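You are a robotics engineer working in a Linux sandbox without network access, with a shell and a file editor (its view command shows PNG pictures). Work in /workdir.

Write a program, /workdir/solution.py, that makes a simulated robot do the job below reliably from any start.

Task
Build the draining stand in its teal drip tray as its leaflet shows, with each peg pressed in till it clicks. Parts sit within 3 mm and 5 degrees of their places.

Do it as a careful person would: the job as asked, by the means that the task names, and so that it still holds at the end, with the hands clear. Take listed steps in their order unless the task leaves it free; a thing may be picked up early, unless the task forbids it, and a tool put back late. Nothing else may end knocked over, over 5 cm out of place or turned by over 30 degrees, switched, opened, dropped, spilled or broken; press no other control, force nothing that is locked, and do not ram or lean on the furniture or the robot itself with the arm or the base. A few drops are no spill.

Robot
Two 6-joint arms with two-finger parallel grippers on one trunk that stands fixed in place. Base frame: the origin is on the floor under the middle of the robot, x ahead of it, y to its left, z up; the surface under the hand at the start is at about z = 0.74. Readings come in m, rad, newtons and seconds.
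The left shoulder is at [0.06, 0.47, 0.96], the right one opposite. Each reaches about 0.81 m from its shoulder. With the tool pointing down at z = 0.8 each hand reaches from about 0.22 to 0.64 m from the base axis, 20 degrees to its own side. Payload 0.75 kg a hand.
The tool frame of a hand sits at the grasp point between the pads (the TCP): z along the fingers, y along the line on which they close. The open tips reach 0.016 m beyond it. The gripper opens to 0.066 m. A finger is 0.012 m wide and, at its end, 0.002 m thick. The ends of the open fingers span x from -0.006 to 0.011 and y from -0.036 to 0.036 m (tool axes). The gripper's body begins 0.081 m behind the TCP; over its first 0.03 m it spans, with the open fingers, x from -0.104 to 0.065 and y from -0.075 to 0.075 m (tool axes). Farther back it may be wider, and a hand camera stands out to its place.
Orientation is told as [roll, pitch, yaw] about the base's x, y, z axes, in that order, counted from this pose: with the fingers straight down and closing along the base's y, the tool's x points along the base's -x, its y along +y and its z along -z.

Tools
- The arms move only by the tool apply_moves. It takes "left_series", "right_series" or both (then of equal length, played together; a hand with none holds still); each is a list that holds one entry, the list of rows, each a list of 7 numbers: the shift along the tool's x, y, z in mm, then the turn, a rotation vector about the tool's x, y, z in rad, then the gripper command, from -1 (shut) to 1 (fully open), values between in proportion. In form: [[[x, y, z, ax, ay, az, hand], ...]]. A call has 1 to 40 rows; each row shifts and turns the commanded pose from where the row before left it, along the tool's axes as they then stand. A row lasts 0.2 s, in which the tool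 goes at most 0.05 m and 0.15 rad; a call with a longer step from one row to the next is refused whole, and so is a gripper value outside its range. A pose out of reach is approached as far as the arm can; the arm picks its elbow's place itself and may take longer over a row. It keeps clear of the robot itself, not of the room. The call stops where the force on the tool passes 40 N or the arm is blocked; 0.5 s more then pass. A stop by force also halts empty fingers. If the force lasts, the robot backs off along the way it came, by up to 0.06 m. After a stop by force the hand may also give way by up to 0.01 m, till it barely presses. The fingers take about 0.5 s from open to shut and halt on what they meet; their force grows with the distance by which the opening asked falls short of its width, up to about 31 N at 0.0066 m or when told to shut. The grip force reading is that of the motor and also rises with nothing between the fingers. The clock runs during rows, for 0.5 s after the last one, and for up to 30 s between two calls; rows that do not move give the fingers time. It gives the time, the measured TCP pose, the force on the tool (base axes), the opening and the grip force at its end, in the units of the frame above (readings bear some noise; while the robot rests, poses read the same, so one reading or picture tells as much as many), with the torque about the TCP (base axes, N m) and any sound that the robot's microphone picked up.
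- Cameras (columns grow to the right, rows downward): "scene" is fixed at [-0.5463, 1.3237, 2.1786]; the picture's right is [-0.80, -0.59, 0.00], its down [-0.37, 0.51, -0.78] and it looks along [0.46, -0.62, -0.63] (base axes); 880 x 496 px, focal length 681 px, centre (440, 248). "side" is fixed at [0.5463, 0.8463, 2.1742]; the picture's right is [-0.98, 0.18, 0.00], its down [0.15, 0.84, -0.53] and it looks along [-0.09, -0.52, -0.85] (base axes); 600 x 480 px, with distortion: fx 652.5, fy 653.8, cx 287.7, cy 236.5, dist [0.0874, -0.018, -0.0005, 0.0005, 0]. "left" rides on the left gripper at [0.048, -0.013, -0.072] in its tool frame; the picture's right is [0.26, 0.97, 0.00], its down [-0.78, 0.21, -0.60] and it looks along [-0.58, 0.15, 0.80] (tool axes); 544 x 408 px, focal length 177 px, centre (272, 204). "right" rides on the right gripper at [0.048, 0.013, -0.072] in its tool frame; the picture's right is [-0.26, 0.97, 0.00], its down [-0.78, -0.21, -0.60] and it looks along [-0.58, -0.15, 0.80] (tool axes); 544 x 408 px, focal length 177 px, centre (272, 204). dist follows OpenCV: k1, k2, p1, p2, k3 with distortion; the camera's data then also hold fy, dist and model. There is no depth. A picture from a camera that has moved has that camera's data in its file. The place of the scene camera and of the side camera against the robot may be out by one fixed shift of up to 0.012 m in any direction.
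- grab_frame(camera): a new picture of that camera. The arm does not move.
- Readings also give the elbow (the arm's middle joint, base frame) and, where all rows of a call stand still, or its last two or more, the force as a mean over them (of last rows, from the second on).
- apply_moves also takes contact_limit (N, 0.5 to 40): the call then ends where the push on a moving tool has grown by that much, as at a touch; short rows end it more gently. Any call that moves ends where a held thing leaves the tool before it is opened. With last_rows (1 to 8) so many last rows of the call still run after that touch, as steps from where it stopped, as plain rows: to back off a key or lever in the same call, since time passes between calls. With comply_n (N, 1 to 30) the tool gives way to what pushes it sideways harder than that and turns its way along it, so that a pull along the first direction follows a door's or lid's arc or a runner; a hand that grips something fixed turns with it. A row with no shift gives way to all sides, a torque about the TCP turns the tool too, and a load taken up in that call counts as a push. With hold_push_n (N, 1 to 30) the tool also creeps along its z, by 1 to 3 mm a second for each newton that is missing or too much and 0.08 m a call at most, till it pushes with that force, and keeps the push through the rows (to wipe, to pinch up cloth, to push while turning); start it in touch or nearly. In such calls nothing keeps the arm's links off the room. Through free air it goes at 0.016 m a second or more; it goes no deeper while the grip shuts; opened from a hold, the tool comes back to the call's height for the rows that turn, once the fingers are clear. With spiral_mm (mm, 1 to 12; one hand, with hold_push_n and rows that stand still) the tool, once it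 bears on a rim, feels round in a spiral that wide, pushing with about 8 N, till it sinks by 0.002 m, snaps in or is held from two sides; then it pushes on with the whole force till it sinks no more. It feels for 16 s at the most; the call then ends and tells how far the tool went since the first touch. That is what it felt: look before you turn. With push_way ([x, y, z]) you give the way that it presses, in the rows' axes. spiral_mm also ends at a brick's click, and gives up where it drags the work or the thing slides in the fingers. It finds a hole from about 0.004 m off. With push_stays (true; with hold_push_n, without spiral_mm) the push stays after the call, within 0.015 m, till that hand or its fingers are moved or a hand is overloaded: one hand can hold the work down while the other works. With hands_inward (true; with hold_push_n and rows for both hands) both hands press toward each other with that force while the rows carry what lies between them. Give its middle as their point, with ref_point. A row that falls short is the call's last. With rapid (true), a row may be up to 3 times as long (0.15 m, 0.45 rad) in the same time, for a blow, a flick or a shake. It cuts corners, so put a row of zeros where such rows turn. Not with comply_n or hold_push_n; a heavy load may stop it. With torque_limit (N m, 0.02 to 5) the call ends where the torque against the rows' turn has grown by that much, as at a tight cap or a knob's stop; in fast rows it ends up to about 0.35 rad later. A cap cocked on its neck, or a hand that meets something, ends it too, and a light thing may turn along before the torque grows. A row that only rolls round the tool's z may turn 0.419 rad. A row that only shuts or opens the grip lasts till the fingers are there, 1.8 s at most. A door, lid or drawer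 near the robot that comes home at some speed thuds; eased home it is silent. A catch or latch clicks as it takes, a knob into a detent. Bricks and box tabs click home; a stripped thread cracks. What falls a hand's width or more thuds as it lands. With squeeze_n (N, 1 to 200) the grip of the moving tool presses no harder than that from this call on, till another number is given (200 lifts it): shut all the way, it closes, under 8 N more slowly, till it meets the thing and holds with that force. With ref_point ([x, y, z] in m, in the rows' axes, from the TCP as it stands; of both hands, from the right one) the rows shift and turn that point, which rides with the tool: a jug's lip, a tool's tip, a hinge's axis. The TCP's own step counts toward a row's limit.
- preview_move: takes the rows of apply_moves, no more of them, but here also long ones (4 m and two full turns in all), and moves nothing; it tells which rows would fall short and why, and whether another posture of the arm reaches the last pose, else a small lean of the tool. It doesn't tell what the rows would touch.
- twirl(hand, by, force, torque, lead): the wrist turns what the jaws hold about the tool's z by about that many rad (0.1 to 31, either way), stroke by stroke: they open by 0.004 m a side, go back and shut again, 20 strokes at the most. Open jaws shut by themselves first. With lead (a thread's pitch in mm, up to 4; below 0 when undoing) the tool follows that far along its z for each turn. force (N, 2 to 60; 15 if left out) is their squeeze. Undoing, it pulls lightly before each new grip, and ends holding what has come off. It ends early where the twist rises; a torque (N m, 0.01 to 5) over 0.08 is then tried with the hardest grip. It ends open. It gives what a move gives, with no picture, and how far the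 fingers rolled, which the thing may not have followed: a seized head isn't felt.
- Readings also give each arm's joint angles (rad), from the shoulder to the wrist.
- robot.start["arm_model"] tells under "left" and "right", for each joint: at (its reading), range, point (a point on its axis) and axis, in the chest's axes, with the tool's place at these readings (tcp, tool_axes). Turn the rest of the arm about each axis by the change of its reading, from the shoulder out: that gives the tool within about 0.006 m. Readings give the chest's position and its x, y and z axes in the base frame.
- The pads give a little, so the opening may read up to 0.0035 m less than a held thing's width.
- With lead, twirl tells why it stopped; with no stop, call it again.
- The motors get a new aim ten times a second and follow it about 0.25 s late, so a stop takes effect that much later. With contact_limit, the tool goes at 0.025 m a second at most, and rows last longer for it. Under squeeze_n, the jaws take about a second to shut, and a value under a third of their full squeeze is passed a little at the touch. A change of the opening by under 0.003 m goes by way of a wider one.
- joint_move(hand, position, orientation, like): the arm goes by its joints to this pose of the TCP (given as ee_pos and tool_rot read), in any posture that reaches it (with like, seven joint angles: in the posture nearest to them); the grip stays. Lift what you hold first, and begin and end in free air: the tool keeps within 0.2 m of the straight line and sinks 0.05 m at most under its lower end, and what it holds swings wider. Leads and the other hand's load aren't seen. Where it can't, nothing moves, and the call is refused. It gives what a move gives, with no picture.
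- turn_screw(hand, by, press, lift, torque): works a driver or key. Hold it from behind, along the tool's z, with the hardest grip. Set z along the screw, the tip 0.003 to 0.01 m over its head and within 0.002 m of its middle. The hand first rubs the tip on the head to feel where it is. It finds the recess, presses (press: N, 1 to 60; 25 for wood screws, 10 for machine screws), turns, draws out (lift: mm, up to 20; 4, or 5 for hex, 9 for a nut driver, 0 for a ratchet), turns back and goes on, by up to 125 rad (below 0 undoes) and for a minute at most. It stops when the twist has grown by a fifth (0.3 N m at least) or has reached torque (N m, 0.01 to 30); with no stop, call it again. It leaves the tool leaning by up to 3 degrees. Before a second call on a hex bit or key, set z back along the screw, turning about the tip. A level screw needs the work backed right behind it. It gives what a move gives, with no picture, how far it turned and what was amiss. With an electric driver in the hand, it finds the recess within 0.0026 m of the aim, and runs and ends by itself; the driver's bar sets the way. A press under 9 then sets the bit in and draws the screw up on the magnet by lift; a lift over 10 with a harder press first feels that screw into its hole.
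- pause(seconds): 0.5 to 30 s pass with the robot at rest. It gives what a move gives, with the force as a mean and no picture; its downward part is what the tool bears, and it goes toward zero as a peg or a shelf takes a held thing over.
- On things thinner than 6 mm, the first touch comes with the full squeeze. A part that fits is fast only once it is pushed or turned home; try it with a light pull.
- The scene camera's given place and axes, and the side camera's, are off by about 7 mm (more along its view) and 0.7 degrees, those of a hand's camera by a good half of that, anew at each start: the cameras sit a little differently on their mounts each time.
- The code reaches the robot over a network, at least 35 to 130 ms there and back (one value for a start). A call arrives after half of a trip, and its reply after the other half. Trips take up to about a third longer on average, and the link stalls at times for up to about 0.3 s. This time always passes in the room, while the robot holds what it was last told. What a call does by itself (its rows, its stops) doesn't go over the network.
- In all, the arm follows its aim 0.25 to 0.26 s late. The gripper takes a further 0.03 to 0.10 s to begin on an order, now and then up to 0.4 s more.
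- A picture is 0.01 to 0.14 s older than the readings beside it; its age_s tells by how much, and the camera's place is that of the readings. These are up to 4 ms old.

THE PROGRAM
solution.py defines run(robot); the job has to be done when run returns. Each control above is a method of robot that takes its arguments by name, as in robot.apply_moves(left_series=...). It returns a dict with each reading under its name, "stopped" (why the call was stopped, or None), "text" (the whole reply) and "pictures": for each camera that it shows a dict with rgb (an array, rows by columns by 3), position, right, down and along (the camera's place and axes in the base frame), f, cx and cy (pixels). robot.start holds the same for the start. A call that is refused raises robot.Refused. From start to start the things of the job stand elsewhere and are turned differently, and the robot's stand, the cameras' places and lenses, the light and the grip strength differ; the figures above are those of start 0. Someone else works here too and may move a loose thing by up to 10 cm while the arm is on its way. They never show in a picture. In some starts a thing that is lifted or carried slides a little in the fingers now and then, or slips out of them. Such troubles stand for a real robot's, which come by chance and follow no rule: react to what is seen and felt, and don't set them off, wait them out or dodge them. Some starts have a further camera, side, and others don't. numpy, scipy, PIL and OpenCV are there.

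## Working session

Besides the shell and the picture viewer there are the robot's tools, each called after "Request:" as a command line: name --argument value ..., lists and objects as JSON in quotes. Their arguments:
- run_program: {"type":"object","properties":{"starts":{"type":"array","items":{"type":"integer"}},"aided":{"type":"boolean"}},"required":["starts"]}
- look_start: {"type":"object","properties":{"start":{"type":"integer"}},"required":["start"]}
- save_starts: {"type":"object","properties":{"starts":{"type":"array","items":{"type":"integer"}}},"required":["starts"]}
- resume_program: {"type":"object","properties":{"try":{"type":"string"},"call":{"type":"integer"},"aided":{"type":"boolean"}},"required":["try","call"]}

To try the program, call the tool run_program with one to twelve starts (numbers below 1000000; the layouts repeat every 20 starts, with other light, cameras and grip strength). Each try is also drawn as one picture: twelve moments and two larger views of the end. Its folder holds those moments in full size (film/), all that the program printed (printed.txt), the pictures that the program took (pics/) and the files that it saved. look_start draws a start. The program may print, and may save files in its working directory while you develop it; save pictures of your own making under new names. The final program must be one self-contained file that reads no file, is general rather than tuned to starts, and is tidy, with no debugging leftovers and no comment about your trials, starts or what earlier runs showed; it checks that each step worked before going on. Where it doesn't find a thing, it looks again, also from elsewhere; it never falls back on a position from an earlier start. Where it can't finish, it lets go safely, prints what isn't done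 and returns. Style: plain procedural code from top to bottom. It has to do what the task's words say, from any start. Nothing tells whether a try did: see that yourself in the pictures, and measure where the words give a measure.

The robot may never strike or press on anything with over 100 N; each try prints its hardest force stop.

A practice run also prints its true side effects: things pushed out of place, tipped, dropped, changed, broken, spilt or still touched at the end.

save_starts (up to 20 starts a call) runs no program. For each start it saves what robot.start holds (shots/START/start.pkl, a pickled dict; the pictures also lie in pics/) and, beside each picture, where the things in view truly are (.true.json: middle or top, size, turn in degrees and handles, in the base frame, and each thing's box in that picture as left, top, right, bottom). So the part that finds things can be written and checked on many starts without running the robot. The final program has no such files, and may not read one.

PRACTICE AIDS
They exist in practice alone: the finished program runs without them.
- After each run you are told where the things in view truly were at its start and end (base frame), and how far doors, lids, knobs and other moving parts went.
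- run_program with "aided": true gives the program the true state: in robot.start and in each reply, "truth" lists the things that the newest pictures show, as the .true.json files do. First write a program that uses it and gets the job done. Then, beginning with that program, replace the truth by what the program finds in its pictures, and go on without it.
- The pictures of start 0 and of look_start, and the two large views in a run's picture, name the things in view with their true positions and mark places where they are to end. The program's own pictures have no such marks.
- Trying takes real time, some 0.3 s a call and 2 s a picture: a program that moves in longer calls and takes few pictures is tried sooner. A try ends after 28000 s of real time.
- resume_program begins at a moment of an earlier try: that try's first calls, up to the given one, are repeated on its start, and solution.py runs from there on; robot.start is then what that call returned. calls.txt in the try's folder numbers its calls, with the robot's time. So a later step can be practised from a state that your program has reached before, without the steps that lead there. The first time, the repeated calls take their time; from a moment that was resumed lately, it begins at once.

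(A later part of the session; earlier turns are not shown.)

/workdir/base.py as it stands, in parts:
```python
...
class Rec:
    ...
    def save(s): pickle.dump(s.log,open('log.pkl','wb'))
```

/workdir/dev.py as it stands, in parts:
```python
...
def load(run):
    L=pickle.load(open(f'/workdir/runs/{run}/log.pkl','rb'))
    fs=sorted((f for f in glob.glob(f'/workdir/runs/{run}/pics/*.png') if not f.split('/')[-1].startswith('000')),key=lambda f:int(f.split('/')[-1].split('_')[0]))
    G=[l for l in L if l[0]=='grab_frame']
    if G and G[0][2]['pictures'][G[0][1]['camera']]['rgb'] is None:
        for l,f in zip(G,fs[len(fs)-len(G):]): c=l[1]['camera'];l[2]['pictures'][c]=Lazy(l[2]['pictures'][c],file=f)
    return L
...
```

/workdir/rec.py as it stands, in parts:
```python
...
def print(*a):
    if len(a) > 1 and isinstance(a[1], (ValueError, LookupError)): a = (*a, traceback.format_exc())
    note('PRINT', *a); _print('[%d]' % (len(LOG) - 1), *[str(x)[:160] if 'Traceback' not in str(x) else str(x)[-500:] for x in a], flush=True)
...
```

View /workdir/runs/053_start214/film.png

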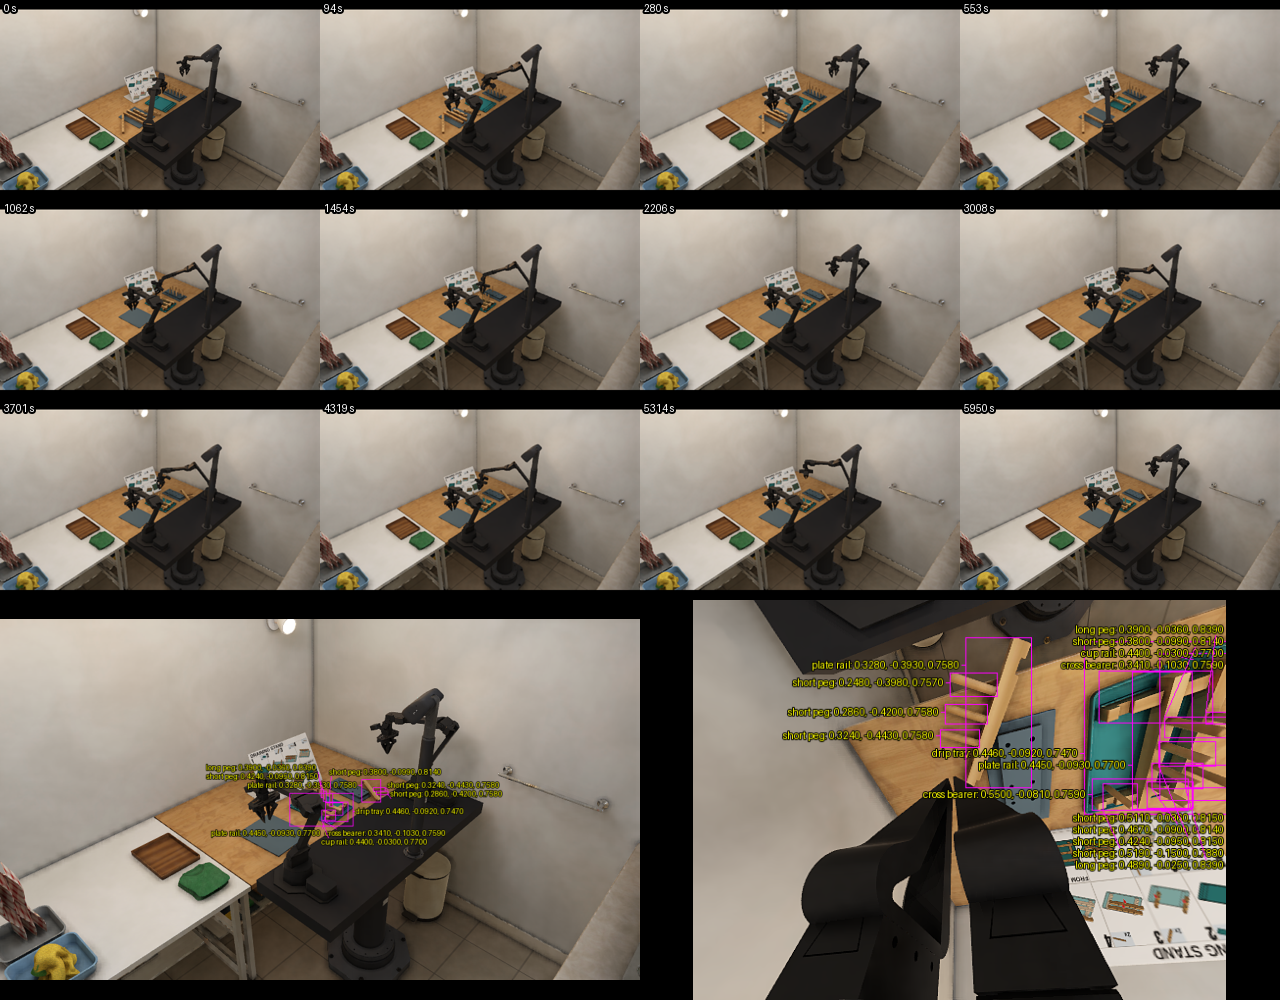

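```bash
cd /workdir; sed -n 264,309p src/p8*; grep -n "def pick" -A48 src/p8*; grep -n "'click'" src/*
```

```text
def check_bar(bar, views):
    """Keeps a bar that was set down as placed only if the pictures show it seated."""
    target = nearest_like(bar, see_stand(views) @ SLOTS[bar['slot']]['seat'])
    slot, bar['unchecked'] = bar.pop('slot'), False
    found = max((fit_resting(dict(bar, pose=T), views, things_but(bar)) for T in (target, bar['pose'])), key=merit)
    note('SEATED', slot, misfit(found, target) * 1000, difference(target, found['pose']) * 1000, found['met'], found['marks'])
    if found['met'] < 0.5:
        lose(bar)
        raise Trouble('the %s is not seen in its place' % bar['kind'])
    bar['pose'] = found['pose']
    if misfit(bar, target) > 0.0045:
        raise Trouble('the %s is not seated' % bar['kind'])
    bar['pose'] = flat_pose(*bar['pose'][:2, 3], slot_pose(slot)[2, 3], heading(bar['pose']))
    settle(bar, slot)


def draw_out(arm, slot):
    """Lifts the held peg a little and tells whether it comes free. If its rail comes along, the peg sticks in its
    hole: it is put back and let go."""
    peg, rail, start = arm['load'], placed()[SLOTS[slot]['on'][0]], tool_pose(arm)
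    hole = pose(carry(inverse(rail['pose']), slot_pose(slot)[:3, 3]))
    glide(arm, shifted(start, 0.009 * UP))
    view, rise = look(arm), (tool_pose(arm) - start)[2, 3]
    stays = fit(rail, [view], IN_PLACE, (4, 2, 2), things_but(rail))
    hanging = [dict(rail, pose=moved(rail['pose'] @ hole, (0, 0, rise, 0, slope, 0)) @ inverse(hole))
               for slope in (-0.04, 0, 0.04)]
    hangs = max((fit(guess, [view], spread_about(hole, HANGING), (4, 2, 2), things_but(rail)) for guess in hanging),
                key=lambda found: found['met'])
    lifted = (hangs['pose'] @ hole - stays['pose'] @ hole)[2, 3]
    note('DRAW', 'rise', rise * 1000, 'stays', stays['met'], stays['marks'], 'hangs', hangs['met'], hangs['marks'], lifted * 1000)
    if hangs['met'] < stays['met'] + 0.15 or lifted < rise / 2:
        return True
    lower(arm, start @ arm['hold'], arm['hold'], (0.001, 0.001, 0))
    peg['clicked'] = WORLD['click'] or peg['tried'].count(slot) > 1
    release(arm, slot)
    return False


def sighted_level(arm, slot):
    """How high the held peg's tip stands over the bottom of its hole, endless if it is beside the hole,
    and the pose that it has down there."""
    target = align(arm, slot, 'hole')
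    off = (arm['load']['pose'] - target)[:3, 3]
    note('HEIGHT', off * 1000, 'tilt', arm['load']['pose'][:2, 2] * 1000, 'F', bearing(arm), 'click', WORLD['click'])
    return off[2] if size(off[:2]) < 0.011 and off[2] > -0.007 else np.inf, target
145:def pick(part, arm, tool, width):
146-    """Grips a part with the tool at the planned pose, lifts it and looks at how it is held."""
147-    park(partner(arm))
148-    set_grip(arm, width + SPARE)
149-    travel(arm, joints_for(arm, shifted(tool, RISE * UP)))
150-    views = close_in(arm, part, inverse(part['pose']) @ tool, UP)
151-    if part['kind'] in PEGS and not part['sunk']:
152-        check_ends(part, views)
153-    slot = hole_under(part) if part.get('sunk') == 'hole' else None
154-    close_on(arm, part, width)
155-    part.update(home=part.get('home', part['pose']), sunk=None)
156-    if slot is None or draw_out(arm, slot):
157-        glide(arm, shifted(tool_pose(arm), RISE * UP))
158-        see_load(arm, look(arm))
159-
160-
161-def push(bar, arm, tool, shift):
162-    """Slides a bar along its length with the fingertips against its end. It is then looked for anew."""
163-    at_end, way = inverse(bar['pose']) @ tool, unit(shift)
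164-    park(partner(arm))
165-    set_grip(arm, 0.04)
166-    travel(arm, joints_for(arm, shifted(tool, RISE * UP)))
167-    see_part(bar, [look(arm)])
168-    set_grip(arm, NEARLY_SHUT)
169-    for offset in (0.02 * UP, np.zeros(3), shift + 0.01 * way, shift - 0.01 * way + RISE * UP):
170-        goal = shifted(bar['pose'] @ at_end, offset)
171-        glide(arm, goal, 0.005)
172-        note('push', (tool_pose(arm) - goal)[:3, 3] * 1000, arm['force'])
173-        if size((tool_pose(arm) - goal)[:3, 3]) > 0.008:
174-            break
175-    lose(bar)
176-    back_off(arm)
177-
178-
179-def hand_over(giver, meeting, grip, width):
180-    """Holds the part out at the meeting pose, and lets go once the other hand has it."""
181-    taker, part = partner(giver), giver['load']
182-    park(taker)
183-    set_grip(taker, width + SPARE)
184-    travel(giver, joints_for(giver, meeting @ inverse(giver['hold'])))
185-    see_load(giver, look(giver))
186-    back = -(part['pose'] @ grip)[:3, 2]
187-    travel(taker, joints_for(taker, shifted(part['pose'] @ grip, RISE * back)))
188-    close_in(taker, part, grip, back)
189-    close_on(taker, part, width)
190-    let_go(giver)
191-    glide(giver, moved(tool_pose(giver), (0, 0, -RISE, 0, 0, 0)))
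192-    park(giver)
193-    see_load(taker, look(taker))
src/p2_motion.py:155:    WORLD['click'] |= any(sound in reply.get('heard', '') for sound in ('snap', 'click'))
src/p2_motion.py:308:        note('  press', force, (now - spot) * 1000, 'F', bearing(arm), WORLD['click'])
src/p2_motion.py:310:        if WORLD['click'] or size((now - spot)[:2]) > 0.012 or height < -0.005 or force > 13 and height > IN_HOLE:
src/p8_handling.py:114:    WORLD['click'] = False
src/p8_handling.py:298:    peg['clicked'] = WORLD['click'] or peg['tried'].count(slot) > 1
src/p8_handling.py:308:    note('HEIGHT', off * 1000, 'tilt', arm['load']['pose'][:2, 2] * 1000, 'F', bearing(arm), 'click', WORLD['click'])
src/p8_handling.py:317:        WORLD['click'] = False
src/p8_handling.py:321:        if level < ON_RIM and not WORLD['click']:
src/p8_handling.py:324:            if not WORLD['click']:
src/p8_handling.py:327:        note('PEG', peg['number'], 'slot', slot, 'level', level * 1000, 'click', WORLD['click'])
src/p8_handling.py:328:        if WORLD['click'] or AT_BOTTOM < level < IN_HOLE:
src/p8_handling.py:329:            peg['clicked'] = WORLD['click']
src/p8_handling.py:360:    WORLD['click'] = False
src/p8_handling.py:365:    note('PRESSED', peg['number'], 'slot', slot, 'level', level * 1000, after * 1000, 'click', WORLD['click'])
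src/p8_handling.py:366:    peg['clicked'] = WORLD['click']
src/p9_job.py:176:            arm['load']['clicked'] = WORLD['click']
```

```bash
cd /workdir; cat > m214.py <<'E'
import glob,os,sys,json
from PIL import Image, ImageDraw
d='runs/053_start214'
P=sorted([p for p in glob.glob(d+'/pics/*.png') if not os.path.basename(p).startswith('000_')],key=lambda p:int(os.path.basename(p).split('_')[0]))
C=[l.split() for l in open(d+'/calls.txt') if 'grab_frame' in l]
print(len(P),len(C))
a,b,st=map(float,sys.argv[1:4])
S=[(c,p) for c,p in zip(C,P) if a<=float(c[1])<=b][::int(st)][:36]
M=Image.new('RGB',(6*320,(len(S)+5)//6*240))
for i,(c,p) in enumerate(S):
    im=Image.open(p).convert('RGB').crop((72,0,472,300)).resize((320,240));D=ImageDraw.Draw(im);D.rectangle((0,226,110,240),fill='white');D.text((2,228),c[0]+' '+c[1],fill='red');M.paste(im,(i%6*320,i//6*240))
M.save('v/m214.png')
E
python3 m214.py 1480 1950 2
```

```text
817 817
```

View /workdir/v/m214.png

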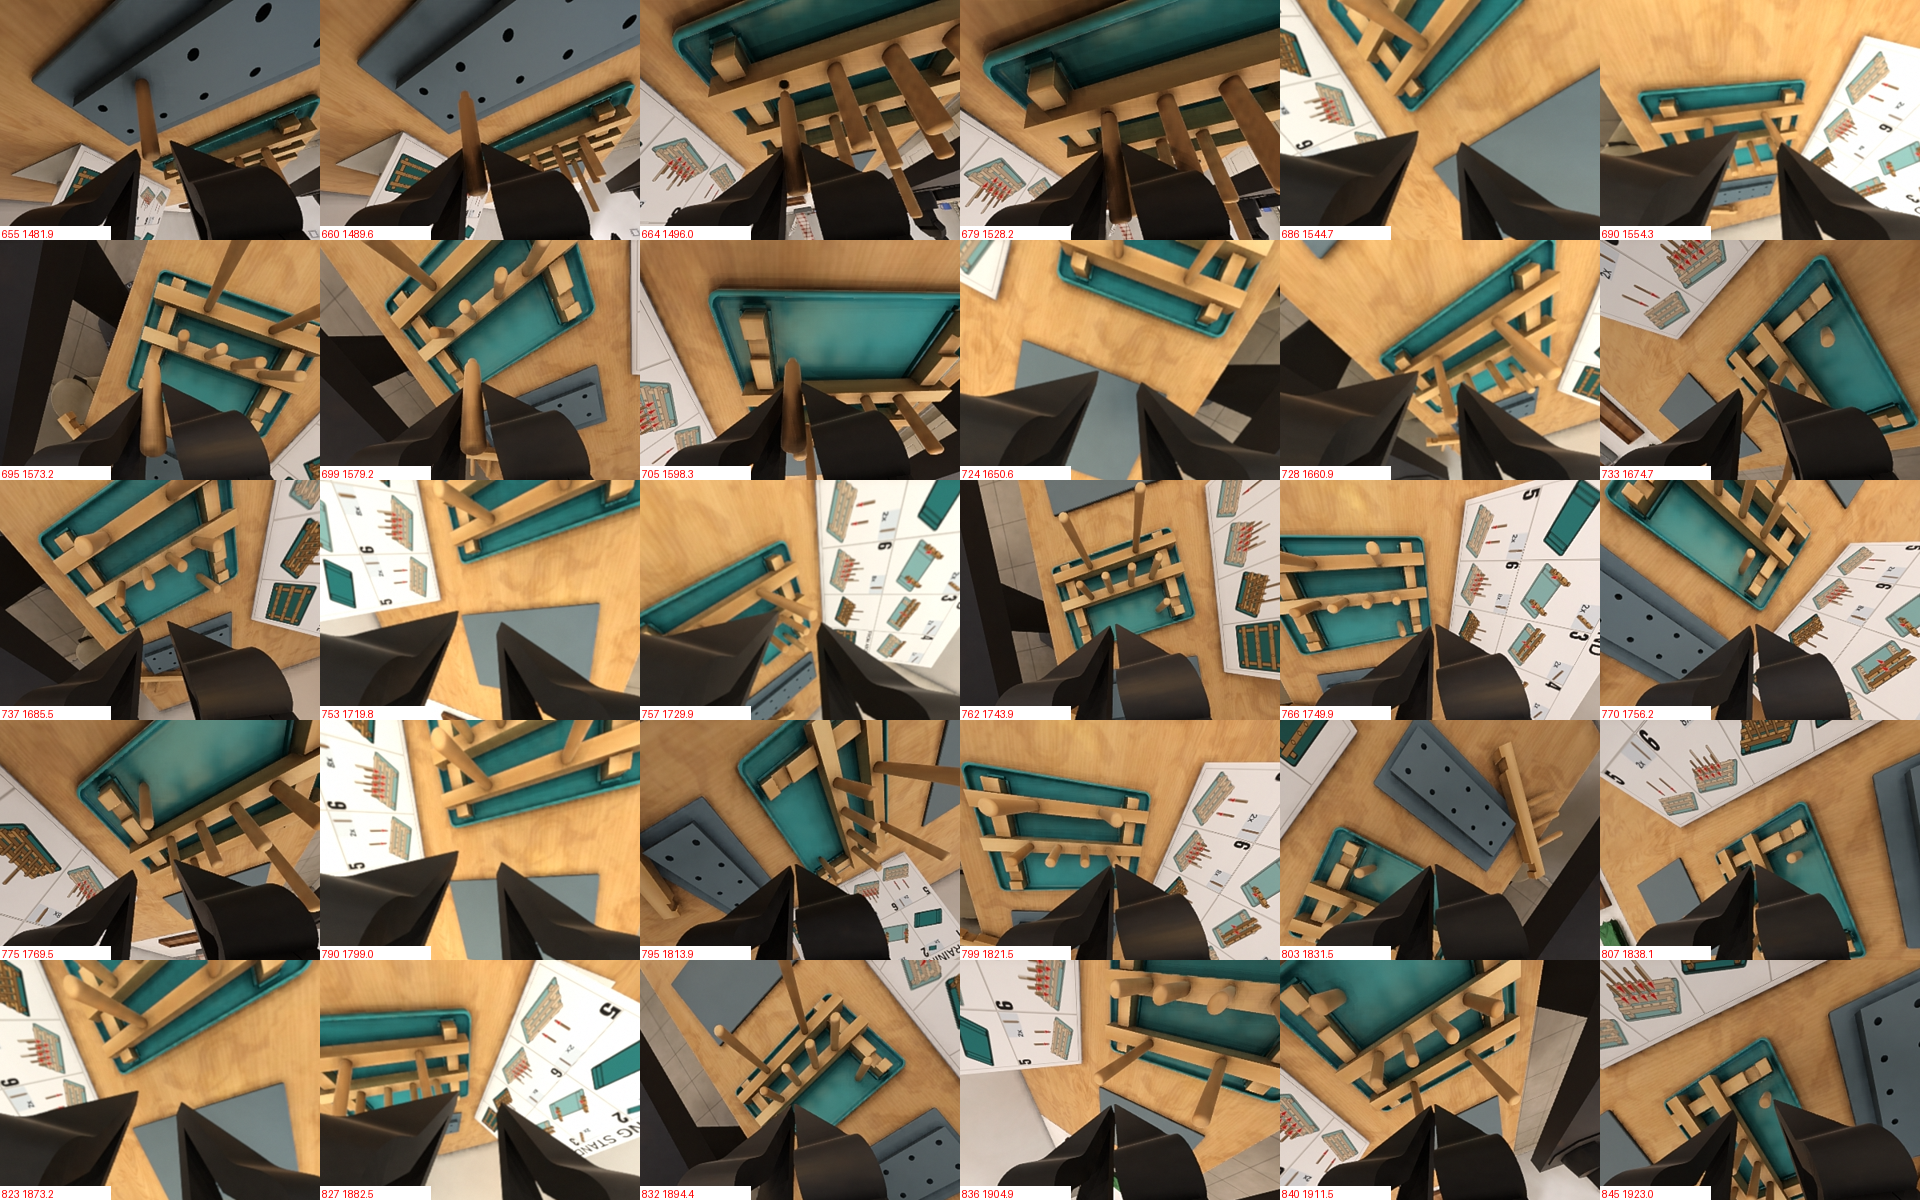

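```bash
cd /workdir; cmp solution.py solution_052.py && echo "solution.py is the tested file"; sed -n '662,696p' runs/053_start214/calls.txt | awk '{printf "%s:%s:%s  ",$1,$2,$4} END{print ""}'; python3 - <<'E'
import glob,os,json
from PIL import Image, ImageDraw
d='runs/053_start214'
P=sorted([p for p in glob.glob(d+'/pics/*.png') if not os.path.basename(p).startswith('000_')],key=lambda p:int(os.path.basename(p).split('_')[0]))
C=[l.split() for l in open(d+'/calls.txt') if 'grab_frame' in l]
S=[(c,p) for c,p in zip(C,P) if 664<=int(c[0])<=697][:9]
M=Image.new('RGB',(3*544,3*408))
for i,(c,p) in enumerate(S):
    print(c[0],c[1],os.path.basename(p),json.load(open(p[:-3]+'json')).get('position'))
    im=Image.open(p).convert('RGB');D=ImageDraw.Draw(im);D.rectangle((0,392,110,408),fill='white');D.text((2,394),c[0]+' '+c[1],fill='red');M.paste(im,(i%3*544,i//3*408))
M.save('v/m214b.png')
E
```

```text
solution.py is the tested file
662:1493.2:grab_frame  663:1495.9:apply_moves  664:1496.0:grab_frame  665:1499.5:apply_moves  666:1502.8:apply_moves  667:1506.2:apply_moves  668:1509.6:apply_moves  669:1513.0:apply_moves  670:1516.4:apply_moves  671:1519.8:apply_moves  672:1521.2:apply_moves  673:1521.2:grab_frame  674:1522.7:apply_moves  675:1524.1:apply_moves  676:1525.5:apply_moves  677:1526.9:apply_moves  678:1528.1:apply_moves  679:1528.2:grab_frame  680:1530.9:apply_moves  681:1533.3:apply_moves  682:1533.4:grab_frame  683:1535.1:apply_moves  684:1540.5:apply_moves  685:1544.6:apply_moves  686:1544.7:grab_frame  687:1547.7:apply_moves  688:1547.8:grab_frame  689:1554.2:apply_moves  690:1554.3:grab_frame  691:1559.0:apply_moves  692:1565.1:apply_moves  693:1565.2:grab_frame  694:1573.1:apply_moves  695:1573.2:grab_frame  696:1575.6:apply_moves  
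664 1496.0 721_right.png [0.5168, -0.2253, 0.8964]
673 1521.2 730_right.png [0.517, -0.226, 0.8789]
679 1528.2 736_right.png [0.5174, -0.2257, 0.8626]
682 1533.4 740_right.png [0.5152, -0.2194, 0.8975]
686 1544.7 744_left.png [0.455, 0.0748, 1.0129]
688 1547.8 746_left.png [0.3339, -0.0288, 1.0043]
690 1554.3 748_left.png [0.3939, 0.1121, 1.0163]
693 1565.2 751_right.png [0.4536, -0.3129, 0.9975]
695 1573.2 753_right.png [0.3935, -0.1442, 1.0204]
```

View /workdir/v/m214b.png

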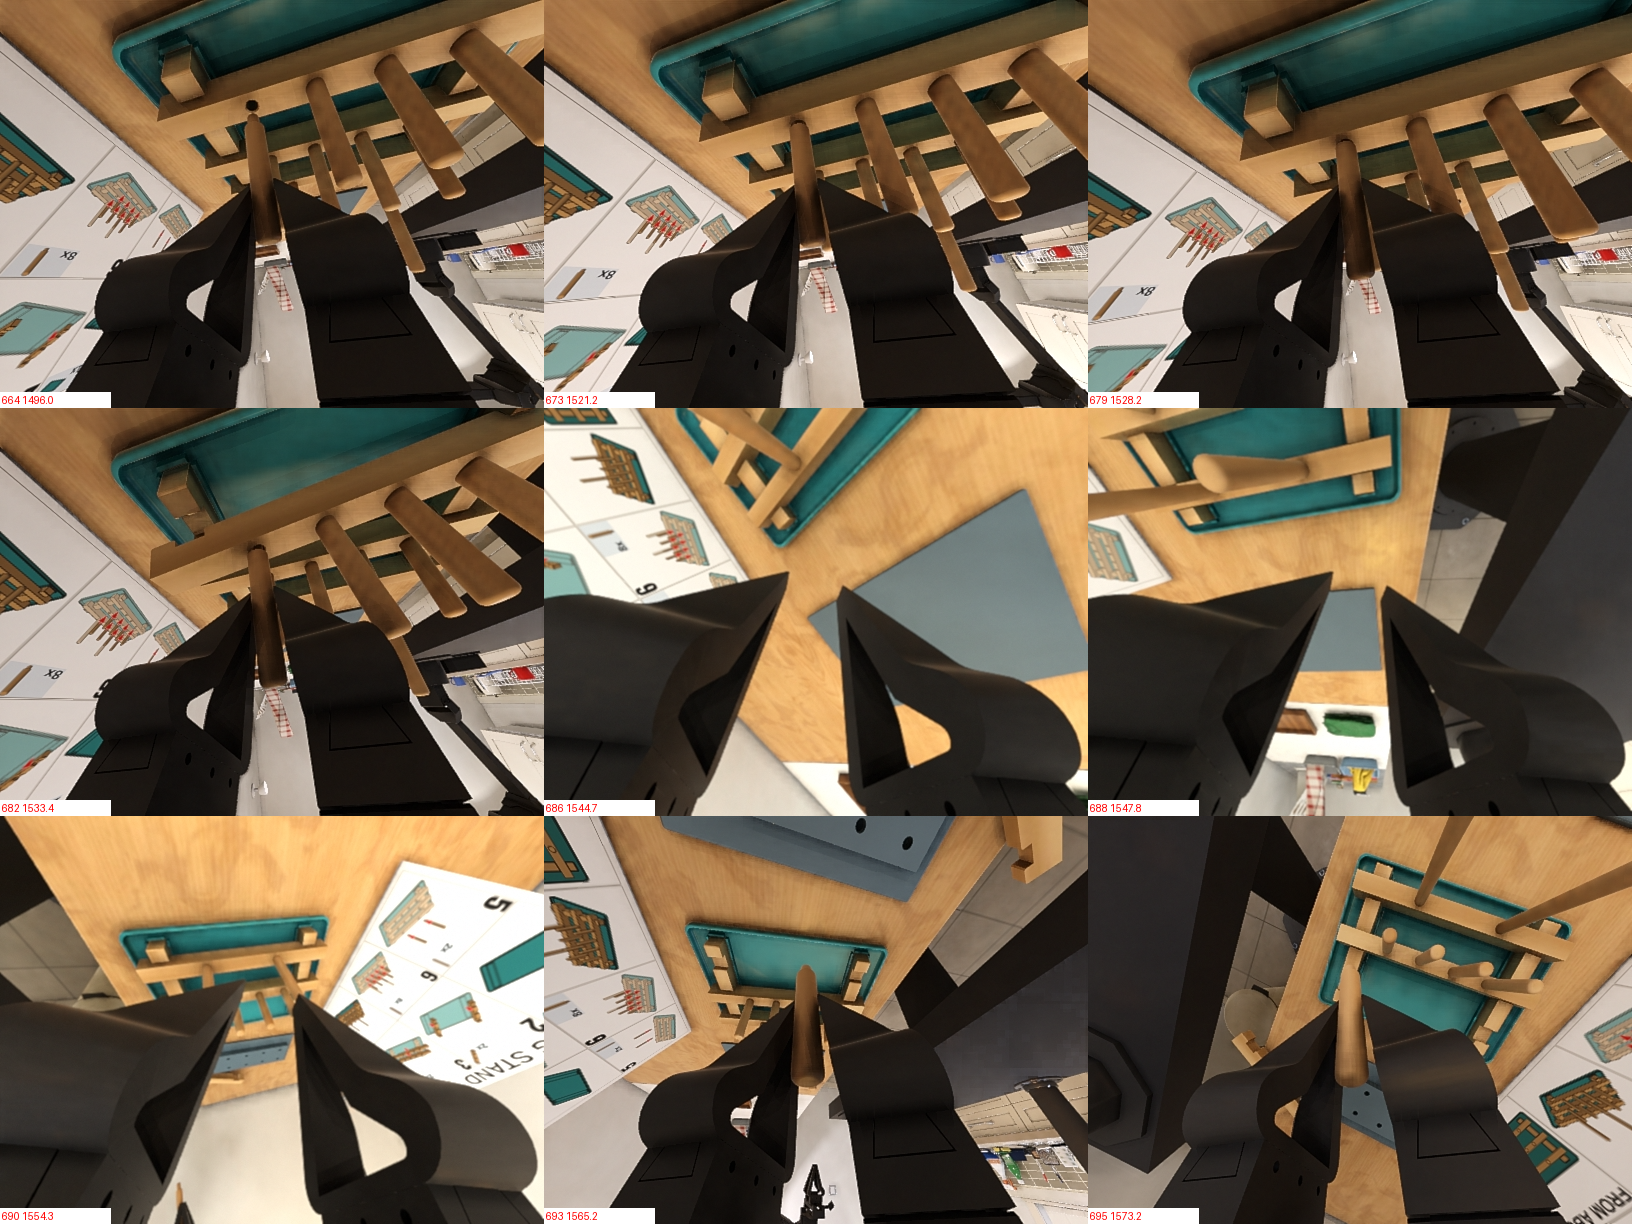

